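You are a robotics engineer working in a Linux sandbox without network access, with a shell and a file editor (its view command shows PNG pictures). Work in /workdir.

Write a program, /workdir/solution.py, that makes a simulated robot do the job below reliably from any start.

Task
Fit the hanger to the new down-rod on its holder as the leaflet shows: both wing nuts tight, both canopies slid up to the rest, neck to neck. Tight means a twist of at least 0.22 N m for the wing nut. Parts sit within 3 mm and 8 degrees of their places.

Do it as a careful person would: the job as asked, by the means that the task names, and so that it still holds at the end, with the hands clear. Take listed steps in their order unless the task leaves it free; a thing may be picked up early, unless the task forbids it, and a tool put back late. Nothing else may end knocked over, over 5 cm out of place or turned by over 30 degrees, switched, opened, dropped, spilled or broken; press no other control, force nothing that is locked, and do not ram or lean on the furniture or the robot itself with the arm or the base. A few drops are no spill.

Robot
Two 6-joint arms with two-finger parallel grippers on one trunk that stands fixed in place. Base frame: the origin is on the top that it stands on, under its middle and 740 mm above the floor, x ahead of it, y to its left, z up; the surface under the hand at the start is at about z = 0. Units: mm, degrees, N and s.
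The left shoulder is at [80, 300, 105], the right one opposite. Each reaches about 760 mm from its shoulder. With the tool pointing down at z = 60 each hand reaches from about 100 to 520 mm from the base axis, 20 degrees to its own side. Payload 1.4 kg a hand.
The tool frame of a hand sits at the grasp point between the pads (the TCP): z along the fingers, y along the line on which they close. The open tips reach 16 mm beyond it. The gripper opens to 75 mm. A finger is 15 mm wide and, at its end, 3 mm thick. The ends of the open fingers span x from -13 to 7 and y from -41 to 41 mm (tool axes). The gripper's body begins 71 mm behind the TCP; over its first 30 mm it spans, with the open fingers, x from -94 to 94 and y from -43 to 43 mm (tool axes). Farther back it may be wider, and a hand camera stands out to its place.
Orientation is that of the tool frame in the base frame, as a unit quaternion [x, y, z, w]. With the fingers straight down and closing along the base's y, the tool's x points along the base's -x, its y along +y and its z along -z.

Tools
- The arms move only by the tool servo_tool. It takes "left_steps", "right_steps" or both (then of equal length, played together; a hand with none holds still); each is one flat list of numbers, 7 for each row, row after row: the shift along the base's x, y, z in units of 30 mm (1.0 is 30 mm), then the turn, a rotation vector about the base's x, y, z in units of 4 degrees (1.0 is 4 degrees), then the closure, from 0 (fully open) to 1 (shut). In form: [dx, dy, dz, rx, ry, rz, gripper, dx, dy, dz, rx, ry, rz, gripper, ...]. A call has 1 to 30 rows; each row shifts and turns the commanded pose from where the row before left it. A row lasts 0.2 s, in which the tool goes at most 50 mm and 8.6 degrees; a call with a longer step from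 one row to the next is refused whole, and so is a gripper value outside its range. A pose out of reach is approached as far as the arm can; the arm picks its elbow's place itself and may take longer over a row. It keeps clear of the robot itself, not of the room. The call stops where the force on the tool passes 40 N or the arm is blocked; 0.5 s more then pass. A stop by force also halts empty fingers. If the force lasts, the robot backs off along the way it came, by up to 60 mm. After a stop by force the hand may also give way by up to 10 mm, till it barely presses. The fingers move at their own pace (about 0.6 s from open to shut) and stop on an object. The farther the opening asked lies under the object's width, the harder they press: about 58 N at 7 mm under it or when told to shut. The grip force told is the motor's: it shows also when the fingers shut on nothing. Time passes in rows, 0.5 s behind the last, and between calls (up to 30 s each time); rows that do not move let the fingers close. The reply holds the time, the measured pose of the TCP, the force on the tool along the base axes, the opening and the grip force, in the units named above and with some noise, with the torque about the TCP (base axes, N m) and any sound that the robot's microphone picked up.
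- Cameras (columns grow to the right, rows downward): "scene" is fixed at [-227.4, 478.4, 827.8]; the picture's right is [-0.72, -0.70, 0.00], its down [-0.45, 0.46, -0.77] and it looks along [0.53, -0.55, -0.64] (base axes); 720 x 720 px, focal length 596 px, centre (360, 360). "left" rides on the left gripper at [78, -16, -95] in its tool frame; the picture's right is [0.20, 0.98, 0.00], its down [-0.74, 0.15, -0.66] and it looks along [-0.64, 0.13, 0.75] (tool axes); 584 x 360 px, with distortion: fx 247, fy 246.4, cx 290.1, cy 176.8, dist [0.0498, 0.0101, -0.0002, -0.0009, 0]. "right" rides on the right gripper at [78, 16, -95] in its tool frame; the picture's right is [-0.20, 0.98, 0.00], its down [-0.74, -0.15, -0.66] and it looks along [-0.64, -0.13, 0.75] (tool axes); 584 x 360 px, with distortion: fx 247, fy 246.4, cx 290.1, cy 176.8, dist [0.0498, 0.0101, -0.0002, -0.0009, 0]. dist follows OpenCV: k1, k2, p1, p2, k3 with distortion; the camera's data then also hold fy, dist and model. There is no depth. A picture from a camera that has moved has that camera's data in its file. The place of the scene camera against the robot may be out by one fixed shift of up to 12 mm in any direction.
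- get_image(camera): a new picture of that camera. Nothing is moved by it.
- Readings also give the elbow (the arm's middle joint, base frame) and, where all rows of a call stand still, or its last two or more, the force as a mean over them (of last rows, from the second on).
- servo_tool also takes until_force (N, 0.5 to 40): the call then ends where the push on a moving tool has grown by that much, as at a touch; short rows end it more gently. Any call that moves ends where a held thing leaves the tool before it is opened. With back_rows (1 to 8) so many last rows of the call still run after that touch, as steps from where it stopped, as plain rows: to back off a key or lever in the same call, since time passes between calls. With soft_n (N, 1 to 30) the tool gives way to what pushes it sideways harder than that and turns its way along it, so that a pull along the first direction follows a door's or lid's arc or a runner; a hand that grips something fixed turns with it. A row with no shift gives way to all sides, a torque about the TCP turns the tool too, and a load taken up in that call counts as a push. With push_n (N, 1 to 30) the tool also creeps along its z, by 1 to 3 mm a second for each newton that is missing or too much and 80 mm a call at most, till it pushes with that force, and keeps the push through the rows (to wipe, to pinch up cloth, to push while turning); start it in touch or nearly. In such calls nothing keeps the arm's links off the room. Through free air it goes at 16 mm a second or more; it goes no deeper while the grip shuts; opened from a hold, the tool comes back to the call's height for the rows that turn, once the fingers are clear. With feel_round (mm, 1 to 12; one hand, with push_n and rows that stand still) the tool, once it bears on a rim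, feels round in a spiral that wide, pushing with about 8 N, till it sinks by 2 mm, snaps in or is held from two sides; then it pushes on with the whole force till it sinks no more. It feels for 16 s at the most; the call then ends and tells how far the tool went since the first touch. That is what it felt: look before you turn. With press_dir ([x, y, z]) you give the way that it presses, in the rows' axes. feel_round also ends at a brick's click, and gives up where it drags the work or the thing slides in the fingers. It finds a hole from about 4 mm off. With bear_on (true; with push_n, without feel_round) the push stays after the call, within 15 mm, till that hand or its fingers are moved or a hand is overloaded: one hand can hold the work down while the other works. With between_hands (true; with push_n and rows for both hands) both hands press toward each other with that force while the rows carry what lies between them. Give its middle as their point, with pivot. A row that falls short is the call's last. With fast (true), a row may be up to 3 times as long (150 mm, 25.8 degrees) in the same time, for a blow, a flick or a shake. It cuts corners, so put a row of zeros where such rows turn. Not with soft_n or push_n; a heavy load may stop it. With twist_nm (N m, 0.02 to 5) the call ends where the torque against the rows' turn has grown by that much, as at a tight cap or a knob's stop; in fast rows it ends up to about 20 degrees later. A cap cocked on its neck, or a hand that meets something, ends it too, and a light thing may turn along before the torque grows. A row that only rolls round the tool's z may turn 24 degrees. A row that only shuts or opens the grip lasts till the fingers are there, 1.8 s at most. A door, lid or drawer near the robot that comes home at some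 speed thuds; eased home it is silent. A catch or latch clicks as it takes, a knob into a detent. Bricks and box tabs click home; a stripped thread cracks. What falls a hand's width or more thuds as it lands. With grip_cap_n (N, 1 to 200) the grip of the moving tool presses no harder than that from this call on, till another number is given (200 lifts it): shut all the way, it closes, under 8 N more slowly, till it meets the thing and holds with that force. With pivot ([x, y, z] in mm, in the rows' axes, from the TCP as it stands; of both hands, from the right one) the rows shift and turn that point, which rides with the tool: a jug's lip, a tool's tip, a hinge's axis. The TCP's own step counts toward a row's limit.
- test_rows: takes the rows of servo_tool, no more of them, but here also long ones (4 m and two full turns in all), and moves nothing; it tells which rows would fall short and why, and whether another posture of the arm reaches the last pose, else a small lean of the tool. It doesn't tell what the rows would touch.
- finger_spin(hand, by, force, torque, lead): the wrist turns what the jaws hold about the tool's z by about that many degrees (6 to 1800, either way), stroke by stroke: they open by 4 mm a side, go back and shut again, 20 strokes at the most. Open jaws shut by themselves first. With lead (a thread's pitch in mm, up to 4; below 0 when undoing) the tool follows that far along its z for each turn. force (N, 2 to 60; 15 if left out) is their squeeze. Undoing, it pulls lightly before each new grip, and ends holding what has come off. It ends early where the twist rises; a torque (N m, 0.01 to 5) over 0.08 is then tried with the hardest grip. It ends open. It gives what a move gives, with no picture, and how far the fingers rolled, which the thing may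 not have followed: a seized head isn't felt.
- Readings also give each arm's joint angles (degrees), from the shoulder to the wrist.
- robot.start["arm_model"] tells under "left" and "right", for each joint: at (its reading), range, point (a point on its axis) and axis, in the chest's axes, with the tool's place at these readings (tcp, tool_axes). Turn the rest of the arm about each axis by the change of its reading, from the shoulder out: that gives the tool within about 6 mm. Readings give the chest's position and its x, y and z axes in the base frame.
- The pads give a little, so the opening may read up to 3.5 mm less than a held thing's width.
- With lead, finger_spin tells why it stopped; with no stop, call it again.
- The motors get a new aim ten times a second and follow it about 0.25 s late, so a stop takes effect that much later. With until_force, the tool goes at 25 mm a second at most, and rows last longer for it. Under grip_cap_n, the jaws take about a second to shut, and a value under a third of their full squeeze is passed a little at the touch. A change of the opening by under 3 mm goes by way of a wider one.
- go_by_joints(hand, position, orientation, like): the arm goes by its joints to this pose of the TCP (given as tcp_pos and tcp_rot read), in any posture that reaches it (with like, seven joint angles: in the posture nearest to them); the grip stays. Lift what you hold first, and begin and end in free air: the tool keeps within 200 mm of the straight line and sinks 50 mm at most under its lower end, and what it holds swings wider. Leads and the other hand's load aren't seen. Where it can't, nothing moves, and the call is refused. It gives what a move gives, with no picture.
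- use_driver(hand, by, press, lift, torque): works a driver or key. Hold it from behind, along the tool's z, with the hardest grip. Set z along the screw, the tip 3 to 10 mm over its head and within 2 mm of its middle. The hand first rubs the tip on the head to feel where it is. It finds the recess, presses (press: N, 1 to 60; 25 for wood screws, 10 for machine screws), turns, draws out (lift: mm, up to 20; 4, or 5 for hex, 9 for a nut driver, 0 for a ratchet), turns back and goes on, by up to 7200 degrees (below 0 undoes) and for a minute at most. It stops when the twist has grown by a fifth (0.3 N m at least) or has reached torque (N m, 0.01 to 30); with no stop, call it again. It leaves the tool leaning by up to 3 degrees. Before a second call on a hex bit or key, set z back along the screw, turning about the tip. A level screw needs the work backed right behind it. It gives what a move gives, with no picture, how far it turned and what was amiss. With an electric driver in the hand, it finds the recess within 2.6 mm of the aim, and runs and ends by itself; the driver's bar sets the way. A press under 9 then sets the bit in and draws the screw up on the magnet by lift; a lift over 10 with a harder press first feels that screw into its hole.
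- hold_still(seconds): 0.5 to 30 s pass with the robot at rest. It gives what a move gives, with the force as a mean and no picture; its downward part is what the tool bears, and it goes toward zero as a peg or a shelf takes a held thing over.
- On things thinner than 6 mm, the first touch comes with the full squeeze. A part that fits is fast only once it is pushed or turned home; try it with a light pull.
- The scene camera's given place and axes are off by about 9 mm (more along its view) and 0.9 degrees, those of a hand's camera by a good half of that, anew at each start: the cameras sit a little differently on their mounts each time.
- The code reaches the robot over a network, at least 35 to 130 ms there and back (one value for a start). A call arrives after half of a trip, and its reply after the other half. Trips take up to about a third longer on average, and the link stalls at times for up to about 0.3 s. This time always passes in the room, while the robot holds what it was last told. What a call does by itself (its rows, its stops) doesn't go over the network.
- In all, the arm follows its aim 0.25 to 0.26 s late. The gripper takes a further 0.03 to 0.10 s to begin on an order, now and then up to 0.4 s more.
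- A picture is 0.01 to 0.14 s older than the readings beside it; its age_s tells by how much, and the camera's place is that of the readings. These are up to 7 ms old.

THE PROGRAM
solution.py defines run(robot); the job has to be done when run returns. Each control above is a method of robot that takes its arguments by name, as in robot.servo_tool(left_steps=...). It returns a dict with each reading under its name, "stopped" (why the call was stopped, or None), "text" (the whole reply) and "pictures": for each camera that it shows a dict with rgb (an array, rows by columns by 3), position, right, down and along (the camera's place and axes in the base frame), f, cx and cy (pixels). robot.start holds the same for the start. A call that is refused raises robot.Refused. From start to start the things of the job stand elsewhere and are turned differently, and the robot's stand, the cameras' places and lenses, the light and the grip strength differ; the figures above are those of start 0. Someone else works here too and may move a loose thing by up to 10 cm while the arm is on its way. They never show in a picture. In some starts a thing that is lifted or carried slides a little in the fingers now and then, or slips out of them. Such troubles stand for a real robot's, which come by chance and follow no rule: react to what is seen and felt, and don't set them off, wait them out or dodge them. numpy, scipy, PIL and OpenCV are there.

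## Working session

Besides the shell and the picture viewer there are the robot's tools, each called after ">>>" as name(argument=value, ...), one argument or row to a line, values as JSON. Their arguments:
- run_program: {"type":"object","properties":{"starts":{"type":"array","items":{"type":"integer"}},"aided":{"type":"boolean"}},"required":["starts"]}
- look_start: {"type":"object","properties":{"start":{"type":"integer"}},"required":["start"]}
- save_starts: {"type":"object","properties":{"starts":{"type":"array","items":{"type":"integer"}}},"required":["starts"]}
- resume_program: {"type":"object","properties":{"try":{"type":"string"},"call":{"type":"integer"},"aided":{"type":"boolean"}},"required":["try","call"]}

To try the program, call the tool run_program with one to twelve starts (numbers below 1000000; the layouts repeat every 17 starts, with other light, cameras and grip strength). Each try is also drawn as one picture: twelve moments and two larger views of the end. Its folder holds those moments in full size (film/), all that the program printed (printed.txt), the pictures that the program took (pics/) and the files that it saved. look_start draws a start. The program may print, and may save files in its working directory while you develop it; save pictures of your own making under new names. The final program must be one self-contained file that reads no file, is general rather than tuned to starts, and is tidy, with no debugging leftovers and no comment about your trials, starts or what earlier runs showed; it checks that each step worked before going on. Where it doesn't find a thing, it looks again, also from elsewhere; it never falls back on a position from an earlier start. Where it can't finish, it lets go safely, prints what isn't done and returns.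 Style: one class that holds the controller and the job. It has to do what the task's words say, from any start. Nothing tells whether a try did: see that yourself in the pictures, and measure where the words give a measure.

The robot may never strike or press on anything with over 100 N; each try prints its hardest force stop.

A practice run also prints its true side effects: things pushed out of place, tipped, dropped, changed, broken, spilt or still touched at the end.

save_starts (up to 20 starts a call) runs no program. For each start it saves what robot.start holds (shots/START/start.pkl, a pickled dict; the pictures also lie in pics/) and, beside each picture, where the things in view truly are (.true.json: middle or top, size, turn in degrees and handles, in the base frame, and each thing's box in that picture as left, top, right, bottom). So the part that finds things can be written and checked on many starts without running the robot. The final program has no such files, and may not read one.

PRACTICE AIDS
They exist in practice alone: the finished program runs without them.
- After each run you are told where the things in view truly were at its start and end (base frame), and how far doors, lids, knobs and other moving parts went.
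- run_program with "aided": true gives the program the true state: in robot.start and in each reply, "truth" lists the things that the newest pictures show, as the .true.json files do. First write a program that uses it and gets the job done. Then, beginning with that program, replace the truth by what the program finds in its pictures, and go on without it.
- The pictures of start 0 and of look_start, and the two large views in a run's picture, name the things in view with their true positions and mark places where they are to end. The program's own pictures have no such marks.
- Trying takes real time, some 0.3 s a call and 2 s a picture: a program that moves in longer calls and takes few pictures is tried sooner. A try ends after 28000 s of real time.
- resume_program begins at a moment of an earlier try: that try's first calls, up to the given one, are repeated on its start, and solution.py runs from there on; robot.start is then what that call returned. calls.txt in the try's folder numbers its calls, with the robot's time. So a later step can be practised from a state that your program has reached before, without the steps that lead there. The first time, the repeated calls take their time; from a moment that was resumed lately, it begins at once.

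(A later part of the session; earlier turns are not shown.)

```bash
cd /workdir && cat src/c_vision.py src/d_planning.py
```

```text
# --------------------------------------------------------------------------
# Pictures and the edges of meshes in them
# --------------------------------------------------------------------------


def lens_of(picture):
    return Record(focal=np.array([picture["f"], picture.get("fy", picture["f"])], float),
                  centre=np.array([picture["cx"], picture["cy"]], float),
                  warp=np.array(picture.get("dist", np.zeros(5)), float), size=picture["rgb"].shape[1::-1])


def camera_of(picture):
    axes = np.array([picture["right"], picture["down"], picture["along"]], float).T
    return pose(picture["position"], Rotation.from_matrix(axes).as_matrix())


def to_pixels(lens, local):
    """Pixels of points given in the camera's frame."""
    flat = local[..., :2] / np.maximum(local[..., 2:], 1.0)
    k1, k2, p1, p2, k3 = lens.warp
    x, y = flat[..., 0], flat[..., 1]
    square = np.minimum(x * x + y * y, 4.0)
    scale = 1 + square * (k1 + square * (k2 + square * k3))
    warped = np.stack([x * scale + 2 * p1 * x * y + p2 * (square + 2 * x * x),
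                       y * scale + 2 * p2 * x * y + p1 * (square + 2 * y * y)], -1)
    return warped * lens.focal + lens.centre - 0.5


def project(view, points):
    return to_pixels(view.lens, (np.asarray(points, float) - view.camera[:3, 3]) @ view.camera[:3, :3])


def rays_of(lens, pixels):
    """Directions (x, y, 1) in the camera's frame."""
    matrix = np.array([[lens.focal[0], 0, lens.centre[0] - 0.5], [0, lens.focal[1], lens.centre[1] - 0.5], Z])
    pixels = np.asarray(pixels, float)
    flat = cv2.undistortPointsIter(pixels.reshape(-1, 1, 2), matrix, lens.warp, None, None, (1, 12, 0))
    return np.c_[flat.reshape(-1, 2), np.ones(len(flat))].reshape(pixels.shape[:-1] + (3,))


def in_frame(lens, pixels, border=3):
    return ((pixels >= border) & (pixels < np.array(lens.size) - 1 - border)).all(-1)


def sample(image, pixels, method=cv2.INTER_LINEAR):
    """The image's values at pixels (rows, columns, 2)."""
    pixels = pixels.astype(np.float32)
    return cv2.remap(image, pixels[..., 0], pixels[..., 1], method, borderMode=cv2.BORDER_REPLICATE)


def cast(scene, rays):
    """For rays (x, y, 1) from the origin of the scene's frame: the depth of the first face and its index."""
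    facing = np.einsum("ij,ij->i", scene.normals, scene.quads[:, 0])
    flat = scene.quads[..., :2] / np.maximum(scene.quads[..., 2:], 1e-3)
    low, high = rays[:, :2].min(0), rays[:, :2].max(0)
    faces = np.flatnonzero((facing < 0) & (scene.quads[..., 2].max(1) > 0)
                           & (flat.max(1) >= low).all(1) & (flat.min(1) <= high).all(1))
    depth, first = np.full(len(rays), np.inf), np.full(len(rays), -1)
    if len(faces):
        quads, directions = scene.quads[faces], rays.astype(np.float32)
        walls = unit(np.cross(np.roll(quads, -1, 1), quads)).astype(np.float32)
        inside = directions @ walls[:, 0].T >= -1e-6
        for corner in range(1, 4):
            inside &= directions @ walls[:, corner].T >= -1e-6
        ray, face = np.nonzero(inside)
        face = faces[face]
        along = facing[face] / np.minimum(np.einsum("ij,ij->i", scene.normals[face], rays[ray]), -1e-9)
        order = np.argsort(-along)
        depth[ray[order]], first[ray[order]] = along[order], face[order]
    return depth, first


def outline(view, mesh, frame, around=None, spacing=3.0, border=3):
    """Visible points on the mesh's edges, each with its normal in the picture and what lies on either side."""
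    to_camera = inverse(view.camera)
    body = placed(mesh, to_camera @ frame)
    front = np.einsum("ijk,ik->ij", body.sides, body.edges[:, 0]) < 0
    crease = np.einsum("ij,ij->i", body.sides[:, 0], body.sides[:, 1]) < 0.82
    edges = np.flatnonzero(((front[:, 0] != front[:, 1]) | (crease & front.all(1)))
                           & (body.edges[..., 2].min(1) > 15))
    ends = to_pixels(view.lens, body.edges[edges])
    counts = np.minimum(np.linalg.norm(ends[:, 1] - ends[:, 0], axis=1), 600) / spacing
    counts = np.diff(np.floor(np.r_[0, np.cumsum(counts)] + 0.5)).astype(int)
    edge = np.repeat(edges, counts)
    share = (np.arange(len(edge)) - np.repeat(np.cumsum(counts) - counts, counts) + 0.5) / np.repeat(counts, counts)
    step = body.edges[edge, 1] - body.edges[edge, 0]
    local = body.edges[edge, 0] + share[:, None] * step
    pixels = to_pixels(view.lens, local)
    keep = np.flatnonzero(in_frame(view.lens, pixels, border))
    if view.hidden is not None and len(keep) and border > 0:
        keep = keep[sample(view.hidden, pixels[None, keep], cv2.INTER_NEAREST)[0] == 0]
    if not len(keep):
        return None
    edge, share, step, local, pixels = edge[keep], share[keep], step[keep], local[keep], pixels[keep]
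    tangent = unit(to_pixels(view.lens, local + 0.05 * unit(step)) - pixels)
    normals = np.c_[tangent[:, 1], -tangent[:, 0]]
    scene = body if around is None else joined(body, placed(around, to_camera))
    rays = local / local[:, 2:]
    aside = np.c_[normals / view.lens.focal, np.zeros(len(rays))]
    depth, face = (a.reshape(3, -1) for a in cast(scene, np.concatenate([rays, rays - aside, rays + aside])))
    materials = np.r_[scene.materials, MAT][face[1:]]
    facing = np.r_[scene.normals, [to_camera[:3, 2]]][face[1:]]
    with np.errstate(invalid="ignore"):
        jump = ~(np.abs(depth[1] - depth[2]) < 5)
    folded = (facing[0] * facing[1]).sum(1) < 0.85
    seen = (depth[0] > local[:, 2] - 0.6) & (face[1:].max(0) >= 0) & ((materials[0] != materials[1]) | folded | jump)
    if not seen.any():
        return None
    points = mesh.edges[edge, 0] + share[:, None] * (mesh.edges[edge, 1] - mesh.edges[edge, 0])
    return Record(points=points[seen], pixels=pixels[seen], normals=normals[seen], materials=materials.T[seen],
                  edge=edge[seen], share=share[seen], weight=elbow_room(pixels[seen], normals[seen], spacing))


def elbow_room(pixels, normals, spacing):
    """A weight for each point of an outline: low where another edge runs too close beside it to be told apart."""
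    a, b = cKDTree(pixels).query_pairs(2.5 + spacing / 2, output_type="ndarray").T
    apart = np.abs(((pixels[a] - pixels[b]) * normals[a]).sum(1))
    crowded = (np.abs((normals[a] * normals[b]).sum(1)) > 0.97) & (apart > 0.6) & (apart < 2.8)
    weight = np.ones(len(pixels))
    weight[np.r_[a[crowded], b[crowded]]] = 0.15
    return weight


def profiles(view, line, reach):
    """The colours across the outline in steps of half a pixel, and those steps."""
    steps = np.arange(-2 * reach - 4, 2 * reach + 4.5) / 2
    across = line.pixels[:, None] + steps[:, None] * line.normals[:, None]
    along = (line.normals @ [[0, 1], [-1, 0]])[:, None]
    colours = sum(sample(view.rgb, across + k * along, cv2.INTER_CUBIC).astype(np.float32) for k in (-0.8, 0, 0.8))
    return cv2.GaussianBlur(colours / 3, (5, 1), 1.0), steps


REDNESS = np.array([0, 1, 0, 1, 0, 1, 0, 0])


def find_edges(view, line, reach):
    """For each point of the outline: how far along its normal the picture's edge lies, and how clear it is."""
    colours, steps = profiles(view, line, reach)
    slope = colours[:, 2:] - colours[:, :-2]
    red, green, blue = slope.transpose(2, 0, 1)
    strength = np.sqrt((red + green + blue) ** 2 / 9 + 2 * (red - green) ** 2 + (green - blue) ** 2)
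    expected = REDNESS[line.materials[:, 1]] - REDNESS[line.materials[:, 0]]
    expected = expected * (line.materials.min(1) == MAT)
    warmth = (colours[..., 0] - colours[..., 1]) / (colours.mean(2) + 20)
    change = expected[:, None] * (warmth[:, 8:] - warmth[:, :-8])
    likely = np.where(expected[:, None] != 0, np.clip(change / 0.12, 0.02, 1), 1.0)
    before, middle, after = strength[:, 2:-4], strength[:, 3:-3], strength[:, 4:-2]
    clarity = middle / (colours.mean(2)[:, 4:-4] * 0.04 + 3)
    score = np.where((middle >= before) & (middle > after), clarity / (1 + clarity / 4), 0) * likely
    best = (score * np.exp(-0.5 * (steps[4:-4] / (0.7 * reach)) ** 2)).argmax(1)
    rows = np.arange(len(best))
    a, b, c = before[rows, best], middle[rows, best], after[rows, best]
    offsets = steps[4:-4][best] + 0.25 * np.clip((c - a) / np.maximum(2 * b - a - c, 1e-6), -1, 1)
    return offsets, np.clip((score[rows, best] - 0.5) / 1.5, 0, 1)


def edge_jacobian(view, line, points, pivot):
    """How the outline moves along its normals as its points shift (mm) and turn (degrees) about the pivot."""
    pixels = project(view, points)
    slope = np.stack([((project(view, points + 0.1 * axis) - pixels) * line.normals).sum(1) / 0.1
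                      for axis in np.eye(3)], 1)
    return np.c_[slope, np.radians(np.cross(points - pivot, slope))]


def edge_field(view, blur):
    """The direction of the picture's edges as a doubled angle, of length 1 on a clear edge, spread by blur pixels."""
    if blur not in view.fields:
        if 0 not in view.fields:
            colours = cv2.GaussianBlur(view.rgb.astype(np.float32), (0, 0), 0.8)
            floor = (colours.mean(2) * 0.025 + 1.5) ** 2
            mixed = cv2.transform(colours, np.array([[1 / 3, 1 / 3, 1 / 3], [1.4, -1.4, 0], [0, 1, -1]]))
            dx, dy = (cv2.Sobel(mixed, -1, k, 1 - k, scale=1 / 8) for k in (1, 0))
            xx, xy, yy = (dx * dx).sum(2), (dx * dy).sum(2), (dy * dy).sum(2)
            peak = cv2.dilate(xx + yy, np.ones((3, 3)))
            view.fields[0] = np.dstack([xx - yy, 2 * xy]) / (peak + floor)[..., None]
            if view.hidden is not None:
                view.fields[0][view.hidden > 0] = 0
        if blur:
            view.fields[blur] = cv2.GaussianBlur(view.fields[0], (0, 0), blur) * np.hypot(1, blur)
    return view.fields[blur]


def edge_scores(view, points, normals, blur):
    """How well edges run through the points (trials, count, 3) across these normals, for each point."""
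    pixels = project(view, points)
    field = sample(edge_field(view, blur), pixels)
    doubled = np.stack([normals[..., 0] ** 2 - normals[..., 1] ** 2, 2 * normals[..., 0] * normals[..., 1]], -1)
    return np.minimum((field * doubled).sum(-1), 1) * in_frame(view.lens, pixels, 1)


def lattice(*axes):
    return np.stack(np.meshgrid(*axes, indexing="ij"), -1).reshape(-1, len(axes))


def subset(line, keep):
    return Record(**{name: values[keep] for name, values in vars(line).items()})


# --------------------------------------------------------------------------
# Fitting poses. A spread is a matrix (6, n) that takes n unit errors to a step of the pose.
# --------------------------------------------------------------------------


def spread_of(*sizes):
    return np.diag(np.array(sizes, float))


def trial_scores(views, lines, frame, steps, blur):
    """The number of outline points that lie on edges, for each step away from the frame."""
    rotations = Rotation.from_rotvec(np.radians(steps[:, 3:])).as_matrix() @ frame[:3, :3]
    scores = np.zeros(len(steps))
    for view, line in zip(views, lines):
        if line is not None:
            points = line.points.astype(np.float32) @ rotations.transpose(0, 2, 1).astype(np.float32)
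            scores += edge_scores(view, points + (frame[:3, 3] + steps[:, :3])[:, None], line.normals, blur).sum(1)
    return scores


def search(views, lines, frame, spread, blurs, count=1500, seed=0):
    """The errors within the spread with which the outlines match the edges best, by narrowing random trials."""
    chance = np.random.default_rng(seed)
    basis = np.linalg.svd(spread, full_matrices=False)[2]
    trials = chance.normal(0, 1.2, (2 * count, len(basis)))
    for stage, blur in enumerate(blurs):
        scores = trial_scores(views, lines, frame, trials @ basis @ spread.T, blur)
        scores *= 1 - 0.004 * (trials ** 2).sum(1)
        best = trials[np.argsort(-scores)[:count // (25 * (stage + 1))]]
        pairs = best[chance.integers(len(best), size=(3, count))]
        trials = np.r_[best, pairs[0] + 0.25 * (pairs[1] - pairs[2])
                       + chance.normal(0, 0.12 / (stage + 1), pairs[0].shape)]
    return best[0] @ basis


def fit(views, mesh, frame, spread, reaches=(4, 2, 2), around=None, errors=None, spacing=3.0, keep=None):
    """Bring the mesh's outline onto the edges in the views, near the frame within the spread."""
    errors = np.zeros(spread.shape[1]) if errors is None else errors
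    firmness, support, total = np.eye(len(errors)), 0.0, 0
    for reach in reaches:
        current = nudged(frame, spread @ errors)
        found = []
        for view, own in zip(views, mesh if isinstance(mesh, list) else [mesh] * len(views)):
            line = outline(view, own, current, around, spacing)
            if line is not None and keep is not None:
                line = subset(line, keep(line)) if keep(line).any() else None
            if line is not None:
                slopes = edge_jacobian(view, line, apply(current, line.points), current[:3, 3])
                found.append((slopes @ spread, *find_edges(view, line, reach), line.weight))
        if not found:
            break
        slopes, offsets, clarity, room = (np.concatenate(column) for column in zip(*found))
        step = np.zeros(len(errors))
        for tolerance in np.maximum(reach * np.array([0.7, 0.5, 0.35, 0.25, 0.25]), 0.7):
            weights = room * clarity / (1 + ((offsets - slopes @ step) / tolerance) ** 2) ** 2 * spacing / 3
            firmness = np.eye(len(errors)) + (slopes.T * weights) @ slopes
            step = np.linalg.solve(firmness, slopes.T @ (weights * offsets) - errors)
        errors = errors + step
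        support, total = (room * clarity * (np.abs(offsets - slopes @ step) < 0.9)).sum(), room.sum()
    doubt = np.linalg.inv(firmness)
    return Record(frame=nudged(frame, spread @ errors), errors=errors, doubt=doubt, support=support, total=total,
                  share=support / max(total, 1), spread=spread @ np.linalg.cholesky(doubt))


def widened(spread, *more):
    """The spread of the sum of independent errors, with six columns at most."""
    axes, sizes, _ = np.linalg.svd(np.hstack([spread, *more]), full_matrices=False)
    return (axes * sizes)[:, sizes > 1e-3]


def root_of(doubt):
    """The spread that has this covariance."""
    return np.linalg.cholesky(doubt + 1e-6 * np.eye(6))


def seen_from(frame, spread):
    """A spread given in the frame's axes, in the outer axes."""
    return np.r_[frame[:3, :3] @ spread[:3], frame[:3, :3] @ spread[3:]]


def locate(views, kind, frame, spread, around):
    """Fit a part in the views; where its pose is too loosely known for that, search first."""
    loose = np.linalg.norm(spread[:3], 2) + np.radians(np.linalg.norm(spread[3:], 2)) * min(kind.radius, 50) / 2
    loose *= views[0].lens.focal[0] / np.linalg.norm(frame[:3, 3] - views[0].camera[:3, 3])
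    errors = None
    if loose > 2.5:
        lines = [outline(view, kind.mesh, frame, around, spacing=2 + kind.radius / 20) for view in views]
        blurs = (4, 2, 1, 1) if loose > 12 else (2, 1, 1)
        errors = search(views, lines, frame, spread, blurs, int(np.clip(60 * loose, 300, 1200)))
    return fit(views, kind.mesh, frame, spread, (3, 2, 2), around, errors, spacing=2 + kind.radius / 60)


def fit_bench(view, mesh, frame, spread, around):
    """Fit the bench in a hand's view; the more loosely its pose is known, the wider the search that goes before."""
    line, fits = outline(view, mesh, frame, spacing=8, border=-30), []
    loose = 0 if line is None else np.median(np.linalg.norm(
        edge_jacobian(view, line, apply(frame, line.points), frame[:3, 3]) @ spread, axis=1))
    for seed in range(4 if loose > 5 else 1):
        blurs, reaches = ((8, 6, 4, 3, 2), (8, 6, 4, 3, 2, 2)) if loose > 5 else ((3, 2, 1), (4, 2))
        errors = search([view], [line], frame, spread, blurs, int(min(250 * loose, 1500)), seed) if loose > 1.2 else None
        fits.append(fit([view], mesh, frame, spread, reaches, around, errors, spacing=4))
        fits[-1].loose = loose
        if fits[-1].share > 0.72:
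            break
    return max(fits, key=lambda found: found.support * found.share)


def find_bench(view):
    """Where the bench stands in the frame of this distant view's camera pose."""
    best = (-np.inf, None)
    for y in np.arange(-500, 501, 125):
        for yaw in (-8, -4, 0, 4, 8):
            frame = pose((450, y, 0), turn(Z, yaw))
            line = outline(view, BENCH_MESH, frame, spacing=6, border=-100)
            if line is not None:
                steps = lattice(np.arange(-100, 101, 6), np.arange(-63, 64, 6), *[[0]] * 4)
                scores = trial_scores([view], [line], frame, steps, 2)
                best = max(best, (scores.max(), shifted(frame, steps[scores.argmax(), :3])), key=lambda pair: pair[0])
    spread = spread_of(6, 6, 8, 0.6, 0.6, 1.2)
    errors = search([view], [outline(view, BENCH_MESH, best[1], spacing=5)], best[1], spread, (2, 1, 1), 600)
    return fit([view], BENCH_MESH, best[1], spread, (3, 2, 2), errors=errors)
# --------------------------------------------------------------------------
# Clearance and paths
# --------------------------------------------------------------------------

UPPER_ARM = block(-40, 40, -50, 50, -40, 300)


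def carried(frames, balls):
    """The middles of balls that ride with frames: (frames, balls, 3)."""
    return balls[:, :3] @ frames[:, :3, :3].transpose(0, 2, 1) + frames[:, None, :3, 3]


def gaps_to(solids, points, radii, beyond=40.0):
    """For each set of balls its least distance to the solids, up to beyond."""
    gaps = np.full(len(points), beyond)
    middles = points.mean(1)
    spans = (np.linalg.norm(points - middles[:, None], axis=2) + radii).max(1)
    near = distances(solids, middles) < spans + beyond
    for solid, sets in zip(solids[:, None], near):
        if sets.any():
            found = distances(solid, points[sets].reshape(-1, 3)).reshape(-1, len(radii))
            gaps[sets] = np.minimum(gaps[sets], (found - radii).min(1))
    return gaps


def clearance(root, joints, balls, solids, spare=0.0):
    """The least gap of the arm and the tool's balls to the solids and the table; all but the fingertips keep spare."""
    frames = link_frames(root, np.atleast_2d(joints))
    low = balls[:, 2] > -30
    arm = np.concatenate([carried(frames[:, link], link_balls) for link, link_balls in LINK_BALLS], 1)
    groups = [(carried(frames[:, 6], balls[part]), balls[part, 3]) for part in (low, ~low)]
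    groups.append((arm, np.concatenate([link_balls[:, 3] for _, link_balls in LINK_BALLS])))
    gaps = [np.minimum(gaps_to(solids, points, radii), (points[..., 2] - radii).min(1))
            for points, radii in groups]
    upper_arm = np.linalg.inv(frames[:, 1]) @ frames[:, 6]
    own = gaps_to(UPPER_ARM, carried(upper_arm, balls[~low]), balls[~low, 3])
    return np.minimum(gaps[0], np.min([*gaps[1:], own], 0) - spare)


def arm_solids(frames):
    return np.concatenate([moved(UPPER_ARM, frames[1]), block(-100, 35, -50, 50, -40, 285, frames[2]),
                           block(-80, 45, -60, 60, -40, 110, frames[3]), block(-100, 105, -65, 65, -200, TIP, frames[6])])


def through(postures, step=2.5):
    """Postures in small steps along straight lines in joint space."""
    path = [np.array(postures[:1])]
    for start, end in zip(postures, postures[1:]):
        count = int(np.abs((end - start) * [1, 1, 1, 0.6, 0.6, 0.35]).max() / step) + 1
        path.append(np.linspace(start, end, count + 1)[1:])
    return np.concatenate(path)


def free_path(root, start, goal, balls, solids, wanted=25.0):
    """A path in joint space that keeps the wanted gap, or near its ends the gap that these have; else None."""
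    ends = np.minimum(clearance(root, [start, goal], balls, solids) - 1, wanted)
    chance = np.random.default_rng(0)
    for attempt in range(150):
        if attempt < 7:
            lift = np.array([0, -4.0 * attempt, 0, 0, 0, 0])
            vias = [start + lift, goal + lift]
        else:
            spread = np.array([8, 14, 14, 16, 10, 15]) * (0.5 + attempt / 100)
            vias = [start + share * (goal - start) + chance.normal([0, -20, 8, 0, 0, 0], spread)
                    for share in np.sort(chance.uniform(-0.2, 1.2, 2)).clip(0, 1)]
            first, last = chance.normal([0, -4, 1, 0, 0, 0], [1.5, 2, 2, 2, 0, 0], (2, 6))
            vias = [start + first, *vias, goal + last]
        path = through([start, *np.clip(vias, JOINT_LOW + 3, JOINT_HIGH - 3), goal] if attempt else [start, goal])
        places = tool_at(root, path)[:, :3, 3]
        need = np.minimum(ends[:, None] + 0.2 * np.linalg.norm(places - places[[0, -1], None], axis=2), wanted).min(0)
        need -= np.abs(need) * 0.5 * min(1, attempt // 20 / 4)
        if all((clearance(root, path[k::4], balls, solids) >= need[k::4]).all() for k in (2, 0, 1, 3) if k < len(path)):
            return path
    return None


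def between(start, end, count):
    """Poses along the straight line from start, which is left out, to end."""
    step = difference(end, start)
    return np.array([nudged(start, step * (k + 1) / count) for k in range(count)])


# --------------------------------------------------------------------------
# Grasps
# --------------------------------------------------------------------------


def grasps_of(kind, frame):
    """Tool poses that pinch the part where it lies, and the width of each."""
    if kind.holds:
        tools, widths = frame @ np.array([hold for hold, _ in kind.holds]), np.array([width for _, width in kind.holds])
        return tools[tools[:, 2, 2] < -0.2], widths[tools[:, 2, 2] < -0.2]
    pinches = kind.pinches[np.abs(kind.pinches[:, 3:6] @ frame[2, :3]) < 0.72]
    points, closing = apply(frame, pinches[:, :3]), pinches[:, 3:6] @ frame[:3, :3].T
    down = unit(closing * closing[:, 2:] - Z)
    tools = np.tile(np.eye(4), (len(TILTS), len(pinches), 1, 1))
    for tool, tilt in zip(tools, TILTS):
        tool[:, :3, :3] = np.stack([np.cross(closing, down), closing, down], -1) @ turn(Y, -tilt)
        pads = {depth: pad_point(tilt, depth) for depth in set(pinches[:, 7])}
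        tool[:, :3, 3] = points - np.einsum("nij,nj->ni", tool[:, :3, :3], [pads[depth] for depth in pinches[:, 7]])
    return tools.reshape(-1, 4, 4), np.tile(pinches[:, 6], len(TILTS))


def all_shifted(frames, shifts):
    frames = np.array(frames)
    frames[..., :3, 3] += shifts
    return frames


def backed(tools, distance):
    """Tool poses drawn back along the fingers."""
    return all_shifted(tools, -distance * tools[..., :3, 2])


def visits(tools, away):
    """The stages through which a hand comes to these poses and leaves them, each with the gap wanted there."""
    lifted = all_shifted(tools, 2.5 * Z)
    return [(lifted, 2.5), (backed(lifted, 10), 8), (backed(tools, 40), 15), (all_shifted(tools, away), 10)]
```

```bash
cd /workdir && sed -n 1,400p src/e_job.py
```

```text
# --------------------------------------------------------------------------
# The controller and the job
# --------------------------------------------------------------------------

DEAD_BAND = np.array([0.07, 0.23, 0.16, 0.42, 0.38, 0.45])
LEAST_STEP = np.array([0.02, 0.02, 0.025, 0.04, 0.05, 0.12])
BASE_PLAY = 0.12
WRIST_PLAY = np.array([0, 0, 0, 0.2, 0.2, 0])
# An arm's errors: joint offsets, give under gravity, passing slack, and its foot's shift and tilt.
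OFFSETS, GIVE, SLACK, FOOT = slice(0, 6), slice(6, 12), slice(12, 18), slice(18, 23)
USUAL_ERRORS = np.r_[np.zeros(6), 0, 0.035, 0.07, 0.15, 0.2, 0, np.zeros(8), -1, 0, -0.6]
ERROR_SIZES = np.r_[1.6, 1.6, 1.8, 2.8, 2.6, 2.8, 0.001, 0.015, 0.05, 0.12, 0.15, 0.1,
                    0.11, 0.07, 0.08, 0.09, 0.09, 0.12, 9, 3, 2, 0.3, 0.4]
STAND_SIZES = np.array([14.0, 14.0, 0.8])
WATCHED = slice(-6, None)
VIEW_NOISE = spread_of(0.15, 0.15, 0.15, 0.04, 0.04, 0.04)
GRIP_DOUBT = spread_of(0.6, 0.3, 0.6, 0.7, 1.5, 1.5)
SLIDE = spread_of(3, 0.3, 3, 1, 7, 1)
BOLT_PLAY = np.c_[spread_of(0.25, 0.25, 0.1, 0, 0, 1), [0.3, 0, 0, 0, 0.8, 0], [0, -0.3, 0, 0.8, 0, 0]]
ROD_PLAY = np.c_[spread_of(0.3, 0.4, 0.3, 0.05, 1, 0.01), [0.8, 0, 0, 0, 0, 0.34]]
PARKED = np.array([70.0, -25, 105, 70, 0, 0])
TIGHT = 0.4
PECKS = np.array([[0, 0], [0, 0], [0.8, 0], [-0.8, 0], [0, 0.7], [0, -0.7], [1.5, 0], [-1.5, 0]])


class Trouble(Exception):
    """A step did not work as meant."""


class Missing(Trouble):
    """A part is not where it was last seen."""


class HangerFitter:
    """All poses are kept in the bench's frame; only readings and aims are in the robot's base frame."""

    def __init__(self, robot):
        self.robot = robot
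        self.errors = np.r_[np.zeros(3), USUAL_ERRORS, USUAL_ERRORS, np.zeros(6)]
        self.sizes = np.r_[STAND_SIZES, ERROR_SIZES, ERROR_SIZES, np.zeros(6)]
        self.watched = None
        self.doubt = np.diag(self.sizes ** 2)
        self.arms = {}
        for k, hand in enumerate(HANDS):
            reading = self.reading_in(robot.start, hand)
            self.arms[hand] = Record(
                name=hand, index=3 + len(ERROR_SIZES) * k + np.arange(len(ERROR_SIZES)), aim=reading, closure=0.0,
                joints=joints_for(ROOTS[hand], reading), play=0.0, bias=np.zeros(6),
                load=None, parked=PARKED * [1 - 2 * k, 1, 1, 1, 1, 1],
                given_mount=inverse(reading) @ camera_of(robot.start["pictures"][hand]), mount=None)
        self.note(robot.start)
        self.things, self.bolts, self.rod, self.chance = [], [], None, np.random.default_rng(0)

    # ---- where the arms truly are ----

    @staticmethod
    def reading_in(reply, hand):
        return pose(reply[hand + "_tcp_pos"], Rotation.from_quat(reply[hand + "_tcp_rot"]).as_matrix())

    def note(self, reply):
        self.reply = reply
        for hand, arm in self.arms.items():
            self.note_pose(arm, self.reading_in(reply, hand))
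            arm.width = reply[hand + "_gripper_width"]
            arm.force = np.array(reply[hand + "_contact_force"])

    def note_pose(self, arm, reading):
        """Take a new reading; what was known of the joints' slack fades as they move."""
        joints = joints_for(ROOTS[arm.name], reading)
        keep = np.ones(len(self.errors))
        keep[arm.index[SLACK]] = np.exp(-np.abs(joints - arm.joints).max() / 25 - np.abs(joints - arm.joints) / 8)
        self.errors *= keep
        self.doubt = self.doubt * np.outer(keep, keep) + np.diag((1 - keep ** 2) * self.sizes ** 2)
        arm.play = np.clip(arm.play + joints[0] - arm.joints[0], -BASE_PLAY, BASE_PLAY)
        arm.joints, arm.reading = joints, reading

    def root(self, arm, errors=None):
        errors = self.errors if errors is None else errors
        foot = errors[arm.index[FOOT]]
        stand = pose((*errors[:2], 0), turn(Z, errors[2]))
        return stand @ ROOTS[arm.name] @ pose(foot[:3], turn([*foot[3:], 0]))

    def joint_errors(self, arm, joints, errors=None):
        own = (self.errors if errors is None else errors)[arm.index]
        torques = gravity_torques(joints)
        return own[OFFSETS] + own[GIVE] * torques + own[SLACK] + WRIST_PLAY * np.tanh(torques / 0.15)

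    def posture(self, arm, errors=None):
        return arm.joints + self.joint_errors(arm, arm.joints, errors) - arm.play * np.eye(6)[0]

    def tool(self, arm, errors=None):
        return tool_at(self.root(arm, errors), self.posture(arm, errors))

    def picture(self, arm):
        picture = self.robot.get_image(camera=arm.name)["pictures"][arm.name]
        self.note_pose(arm, camera_of(picture) @ inverse(arm.given_mount))
        return Record(rgb=picture["rgb"], lens=lens_of(picture), camera=None, hidden=None, fields={}, width=arm.width)

    def find_mount(self, arm, views):
        """Where the camera sits on the gripper, from the fingers in views at several openings."""
        def rim(line):
            return (line.materials[:, 0] != line.materials[:, 1]) & (line.points[:, 2] > -45)

        shifts, scores = lattice(*[np.arange(-15, 15.1, 1.5)] * 3), 0
        for view in views:
            view.camera = arm.given_mount
            line = outline(view, finger_mesh(view.width), np.eye(4))
            line = subset(line, rim(line) & (line.points[:, 2] > -25))
            scores = scores + edge_scores(view, line.points - shifts[:, None], line.normals, 3).sum(1)
        centre = pose(arm.given_mount[:3, 3])
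        found = fit(views, [placed(finger_mesh(view.width), inverse(centre)) for view in views], centre,
                    spread_of(4, 4, 4, 0.3, 0.3, 0.3), (5, 3, 2, 2), keep=lambda line: rim(
                        Record(materials=line.materials, points=apply(centre, line.points))),
                    errors=np.r_[-shifts[scores.argmax()] / 4, 0, 0, 0])
        arm.mount = centre @ inverse(found.frame) @ arm.given_mount
        return found.share

    def camera_slopes(self, arm, point):
        """How a point that rides with the camera moves and turns with each of the errors."""
        tool, slopes = self.tool(arm), np.zeros((6, len(self.errors)))
        rider = inverse(tool) @ pose(point)
        for k in (0, 1, 2, *arm.index):
            errors = self.errors.copy()
            errors[k] += 0.01
            slopes[:, k] = difference(self.tool(arm, errors) @ rider, tool @ rider) / 0.01
        return slopes

    def absorb(self, found, slopes, spread, doubt):
        """Update the errors from a fit within the spread, whose pose depends on them by the slopes."""
        gain = doubt @ np.linalg.solve(spread, slopes).T
        self.errors = self.errors + gain @ found.errors
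        self.doubt = doubt - gain @ (np.eye(6) - found.doubt) @ gain.T
        if self.watched:
            self.watched.frame = nudged(self.watched.frame, self.errors[WATCHED])
            self.watched.spread = root_of(self.doubt[WATCHED, WATCHED])
        self.errors[WATCHED] = 0

    def place_camera(self, arm, view):
        """Set the view's camera from the readings, and improve it and the arm's errors from the bench's edges."""
        view.camera = arm.mount
        view.hidden = gripper_mask(view, np.eye(4), view.width)
        camera = view.camera = self.tool(arm) @ arm.mount
        centre = pose(camera[:3, 3])
        slopes = -self.camera_slopes(arm, camera[:3, 3])
        mesh, around = placed(BENCH_MESH, inverse(centre)), self.scenery(bench=False)
        more = np.zeros(len(self.errors))
        more[arm.index] = 0.3 * ERROR_SIZES
        best = None
        for doubt in (self.doubt, self.doubt + np.diag(more ** 2)):
            spread = root_of(slopes @ doubt @ slopes.T + VIEW_NOISE ** 2)
            found = fit_bench(view, mesh, centre, spread, around)
            needed = max(np.interp(found.loose, (1.5, 5), (0.45, 0.6)), best[0].share + 0.1 if best else 0)
            if found.share > needed and found.support > np.interp(found.loose, (1.5, 8), (20, 110)):
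                best = found, slopes, spread, doubt
            if found.loose > 8 or found.share > 0.58 or found.total < 200:
                break
        view.anchored = best is not None
        view.found = best[0] if best else found  #dev
        if best:
            self.absorb(*best)
            view.camera = nudged(camera, -best[2] @ best[0].errors)
        view.tool = view.camera @ inverse(arm.mount)
        return view

    def scenery(self, without=(), bench=True):
        meshes = [placed(thing.kind.mesh, thing.frame) for thing in self.things
                  if not any(thing is skipped for skipped in without)] + [BENCH_MESH] * bench
        return joined(*meshes) if meshes else None

    def look(self, arm):
        view = self.picture(arm)
        self.carry_along(arm, self.tool(arm))
        self.place_camera(arm, view)
        self.carry_along(arm, view.tool)
        return view

    @staticmethod
    def carry_along(arm, tool):
        if arm.load:
            arm.load.thing.frame = tool @ arm.load.grip

    def calibrate(self):
        """Find the cameras' true mounts from pictures of the fingers at several openings."""
        views = {hand: [] for hand in HANDS}
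        for closure in (0.0, 0.5, 0.8, 1.0):
            rows = [0.0] * 6 + [closure]
            self.note(self.robot.servo_tool(left_steps=rows * 3, right_steps=rows * 3))
            for hand, arm in self.arms.items():
                arm.closure = closure
                views[hand].append(self.picture(arm))
        for hand, arm in self.arms.items():
            self.find_mount(arm, views[hand])

    # ---- moving ----

    def send(self, arm, aims, still=0, **options):
        """Play a row for each aim, then rows that stand still. False where the robot stopped short."""
        rows, last = [], arm.aim
        for aim in aims:
            step = difference(aim, last)
            count = int(max(np.linalg.norm(step[:3]) / 48, np.linalg.norm(step[3:]) / 8.4)) + 1
            rows += [np.r_[step[:3] / 30 / count, step[3:] / 4 / count, arm.closure]] * count
            last = aim
        rows += [np.r_[np.zeros(6), arm.closure]] * still
        for first in range(0, len(rows), 30):
            steps = {arm.name + "_steps": np.concatenate(rows[first:first + 30]).tolist()}
            self.note(self.robot.servo_tool(**steps, **options))
            if self.reply["stopped"] or "out of reach" in self.reply["text"]:
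                arm.aim = arm.reading
                return False
        arm.aim = last
        return True

    def follow(self, arm, postures, still=0, **options):
        """Go through true postures, each joint's aim leading by what its friction holds it back."""
        wanted = postures - self.joint_errors(arm, postures)
        wanted = postures - self.joint_errors(arm, wanted)
        aims, last, play, way = [], arm.joints - arm.play * np.eye(6)[0], arm.play, np.zeros(6)
        for joints in wanted:
            moving = np.abs(joints - last) > LEAST_STEP
            way, last = np.where(moving, np.sign(joints - last), way), np.where(moving, joints, last)
            play = way[0] * BASE_PLAY if way[0] else play
            aims.append(joints + arm.bias + way * DEAD_BAND + play * np.eye(6)[0])
        return self.send(arm, tool_at(ROOTS[arm.name], np.array(aims)), still, **options)

    def other(self, arm):
        return self.arms[HANDS[arm.name == "left"]]

    def stand(self):
        return pose((*self.errors[:2], 0), turn(Z, self.errors[2]))

    def obstacles(self, arm, without=(), planning=False):
        """All that this arm must keep off; when planning, the other arm counts as parked."""
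        other = self.other(arm)
        loads = [held.load.thing for held in self.arms.values() if held.load]
        things = [moved(thing.kind.solids, thing.frame) for thing in self.things
                  if not any(thing is skipped for skipped in (*without, *loads))]
        links = link_frames(self.root(other), other.parked if planning else self.posture(other))
        return np.concatenate([BENCH_SOLIDS, moved(ROBOT_SOLIDS, self.stand()), arm_solids(links)] + things)

    def balls(self, arm):
        balls = gripper_balls(arm.name, arm.width)
        if arm.load:
            own = arm.load.thing.kind.balls
            balls = np.r_[balls, np.c_[apply(arm.load.grip, own[:, :3]), own[:, 3]]]
        return balls

    def travel(self, arm, goal, still=0):
        """Go to a tool pose through free air, the slower the nearer anything is."""
        root, balls, solids = self.root(arm), self.balls(arm), self.obstacles(arm)
        path = free_path(root, self.posture(arm), joints_for(root, goal), balls, solids)
        if path is None:
            raise Trouble("no free way")
        tools = tool_at(root, path)
        lengths = np.linalg.norm(np.diff(carried(tools, balls), axis=0), axis=2).max(1)
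        turns = np.linalg.norm(turn_of(tools[1:, :3, :3] @ tools[:-1, :3, :3].transpose(0, 2, 1)), axis=1)
        speeds = np.clip(8 + 1.2 * clearance(root, path, balls, solids), 10, 45)
        times = np.r_[0, np.cumsum(np.maximum(lengths / speeds[1:], turns / 7.5))]
        ramp = np.linspace(0, 1, int(times[-1]) + 4)[1:]
        ramp = np.cumsum(np.minimum(np.minimum(ramp, ramp[::-1]) * len(ramp) / 3, 1))
        postures = np.stack([np.interp(ramp / ramp[-1] * times[-1], times, column) for column in path.T], 1)
        if not self.follow(arm, postures, still):
            raise Trouble("the arm was stopped on its way")

    def park(self, arm):
        if np.abs(self.posture(arm) - arm.parked).max() > 5:
            self.travel(arm, tool_at(self.root(arm), arm.parked))

    def glide(self, arm, goal, speed=6.0, still=0, **options):
        """Go straight to a tool pose, by speed millimetres a row."""
        step = difference(goal, self.tool(arm))
        count = int(max(np.linalg.norm(step[:3]), 2 * np.linalg.norm(step[3:])) / speed) + 1
        return self.follow(arm, joints_for(self.root(arm), between(self.tool(arm), goal, count)), still, **options)

    def settle(self, arm, goal, way=-Z, tolerance=0.45, tries=8):
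        """Bring the tool to a pose, more closely across the way than along it; every move scatters a little."""
        for attempt in range(tries):
            error = difference(goal, self.tool(arm))[:3]
            along = error @ way
            if np.hypot(np.linalg.norm(error - along * way), along / 2.5) < tolerance * (1 + attempt / 10):
                break
            if not self.glide(arm, goal, still=2):
                raise Trouble("the hand was stopped")
            arm.bias += 0.25 * np.clip(joints_for(self.root(arm), goal) - self.posture(arm), -0.5, 0.5)

    def set_jaws(self, arm, opening, still=2, **options):
        arm.closure = float(np.clip(1 - opening / OPEN, 0, 1))
        self.send(arm, [], still, **options)

    def shut(self, arm, force):
        for _ in range(4):
            before = arm.width
            self.set_jaws(arm, 0, still=2, grip_cap_n=force)
            if abs(arm.width - before) < 0.5 or self.reply[arm.name + "_gripper_force"] > 0.5 * min(force, 50):
                break

    # ---- choosing poses ----

    def reach_costs(self, arm, tools):
        """The postures for tool poses, and a cost that grows as they near the joints' limits."""
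        joints = joints_for(self.root(arm), tools)
        margin = joint_margin(joints - self.joint_errors(arm, arm.joints))
        return joints, np.where(margin > 3, np.maximum(14 - margin, 0) ** 2 / 40, np.inf)

    def pose_costs(self, arm, stages, opening, solids, extra=np.zeros((0, 4))):
        """Costs for hands that pass through stages: pairs of tool poses and the gap wanted there."""
        costs, balls = 0, np.r_[gripper_balls(arm.name, opening), extra]
        stages = [(*self.reach_costs(arm, tools), gap) for tools, gap in stages]
        costs = np.max([cost for _, cost, _ in stages], 0)
        for joints, _, wanted in stages:
            left = np.flatnonzero(np.isfinite(costs))
            if len(left):
                unique, back = np.unique(joints[left].round(2), axis=0, return_inverse=True)
                gaps = clearance(self.root(arm), unique, balls, solids, spare=4.0)[back.ravel()]
                costs[left] += np.where(gaps > 1.2, 3 * np.maximum(1 - gaps / wanted, 0) ** 2, np.inf)
        return costs

    def viewpoint(self, arm, point, near=130, far=190, unlike=(), steep=50, gap=22):
        """A tool pose from which the camera sees the point well, from another side than the directions in unlike."""
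        chance, count = self.chance, 4000
        towards = unit(np.c_[chance.uniform(-1, 1, (count, 2)) * np.tan(np.radians(steep)), -np.ones(count)])
        rays = unit(np.c_[chance.uniform(-0.35, 0.35, count), chance.uniform(-0.45, -0.12, count), np.ones(count)])
        frames = []
        for ahead, other in ((towards, chance.normal(size=(count, 3))), (rays, X)):
            aside = unit(np.cross(ahead, other))
            frames.append(np.stack([aside, np.cross(ahead, aside), ahead], -1))
        cameras, ranges = np.tile(np.eye(4), (count, 1, 1)), chance.uniform(near, far, count)
        cameras[:, :3, :3] = frames[0] @ frames[1].transpose(0, 2, 1)
        cameras[:, :3, 3] = point - towards * ranges[:, None]
        tools = cameras @ inverse(arm.mount)
        joints, costs = self.reach_costs(arm, tools)
        costs += np.abs((joints - self.posture(arm)) * [1, 1, 1, 0.6, 0.6, 0.4]).max(1) / 40
        costs += (ranges - near) / 40 + 6 * (1 + towards[:, 2])
        for direction in unlike:
            costs += 8 * np.maximum(1 - np.degrees(np.arccos(np.clip(towards @ direction, -1, 1))) / 35, 0)
        order = np.argsort(costs)[:min(np.isfinite(costs).sum(), 400)]
        balls, solids = self.balls(arm), self.obstacles(arm)
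        for batch in np.array_split(order, 8) if len(order) else []:
            if len(batch):
                sight = point - towards[batch, None] * np.linspace(12, near, 25)[:, None]
                free = gaps_to(BENCH_SOLIDS, sight, np.linspace(1, 10, 25)) > 0
                free &= clearance(self.root(arm), joints[batch], balls, solids) > gap
                if free.any():
                    return tools[batch[free.argmax()]]
        return None

    def holds_for(self, arm, thing, frame, solids):
        """The grasps of the thing lying at this frame that the arm can make: holds in its frame, widths and costs."""
        tools, widths = grasps_of(thing.kind, frame)
        costs = (np.degrees(np.arccos(-tools[:, 2, 2].clip(-1, 1))) / 35) ** 2
        for width in set(widths):
            own = tools[widths == width]
            costs[widths == width] += self.pose_costs(arm, visits(own, 25 * Z), width + thing.kind.slack, solids)
        able = np.isfinite(costs)
        return Record(holds=inverse(frame) @ tools[able], widths=widths[able], costs=costs[able])

    def plan(self, arm, thing, grasps, target, solids):
        """The best of these grasps with which the arm takes the thing to the target, or None."""
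        kind, best = thing.kind, None
        goals = np.concatenate([frame @ kind.symmetries for frame in target.frames])
        for width in set(grasps.widths):
            holds = grasps.holds[grasps.widths == width]
            ends = (goals[:, None] @ holds).reshape(-1, 4, 4)
            stages = visits(ends, -target.way * (target.entry + target.approach))
            stages += [(turned(np.eye(4), turn(Z, -angle), target.marks[0]) @ stages[0][0], 6)
                       for angle in np.arange(target.sweep, 0, -30)]
            costs = self.pose_costs(arm, stages, width + kind.slack - 2, solids)
            sight = unit(np.repeat(goals[:, :3, 3], len(holds), 0) - (ends @ arm.mount)[:, :3, 3])
            costs = (costs + 6 * target.care * (1 + sight[:, 2])).reshape(len(goals), -1)
            costs += grasps.costs[grasps.widths == width]
            goal, hold = np.unravel_index(costs.argmin(), costs.shape)
            if costs.min() < (best.cost if best else np.inf):
                best = Record(arm=arm, thing=thing, target=target, cost=costs.min(), hold=holds[hold], width=width,
                              goal=goals[goal], staging=False)
        return best

    def best_plan(self, thing, grasps, targets, solids):
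        """The best plan of both arms; the later targets are second choices."""
        best = None
        for rank, target in enumerate(targets):
            for hand, arm in self.arms.items():
                if len(grasps[hand].holds) and (best is None or best.cost > 1.5 * rank):
                    plan = self.plan(arm, thing, grasps[hand], target, solids[hand])
                    if plan and (best is None or plan.cost + 1.5 * rank < best.cost):
                        best, plan.cost = plan, plan.cost + 1.5 * rank
        return best

    def free_spots(self, thing):
        """Places on the mat with room around them, the roomiest and handiest first."""
        spots = lattice(np.arange(-300, -40, 20), np.arange(-620, 380, 20), [20])
        solids = self.obstacles(self.arms["left"], [thing], planning=True)
        room = distances(solids, spots * [1, 1, 0.2]).min(0) - min(thing.kind.radius, 60)
        reach = np.min([np.abs(np.linalg.norm(spots - self.root(arm)[:3, 3], axis=1) - 370)
                        for arm in self.arms.values()], 0)
        merit = np.minimum(room, 60) - reach / 5 - np.linalg.norm(spots - thing.frame[:3, 3], axis=1) / 20
        chosen = []
        for spot in spots[np.argsort(-merit)][:(room > 12).sum()]:
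            if room[(spots == spot).all(1)][0] > 12 and all(np.linalg.norm(spot - other) > 70 for other in chosen):
                chosen.append(spot)
        return np.array(chosen) * [1, 1, 0]
```

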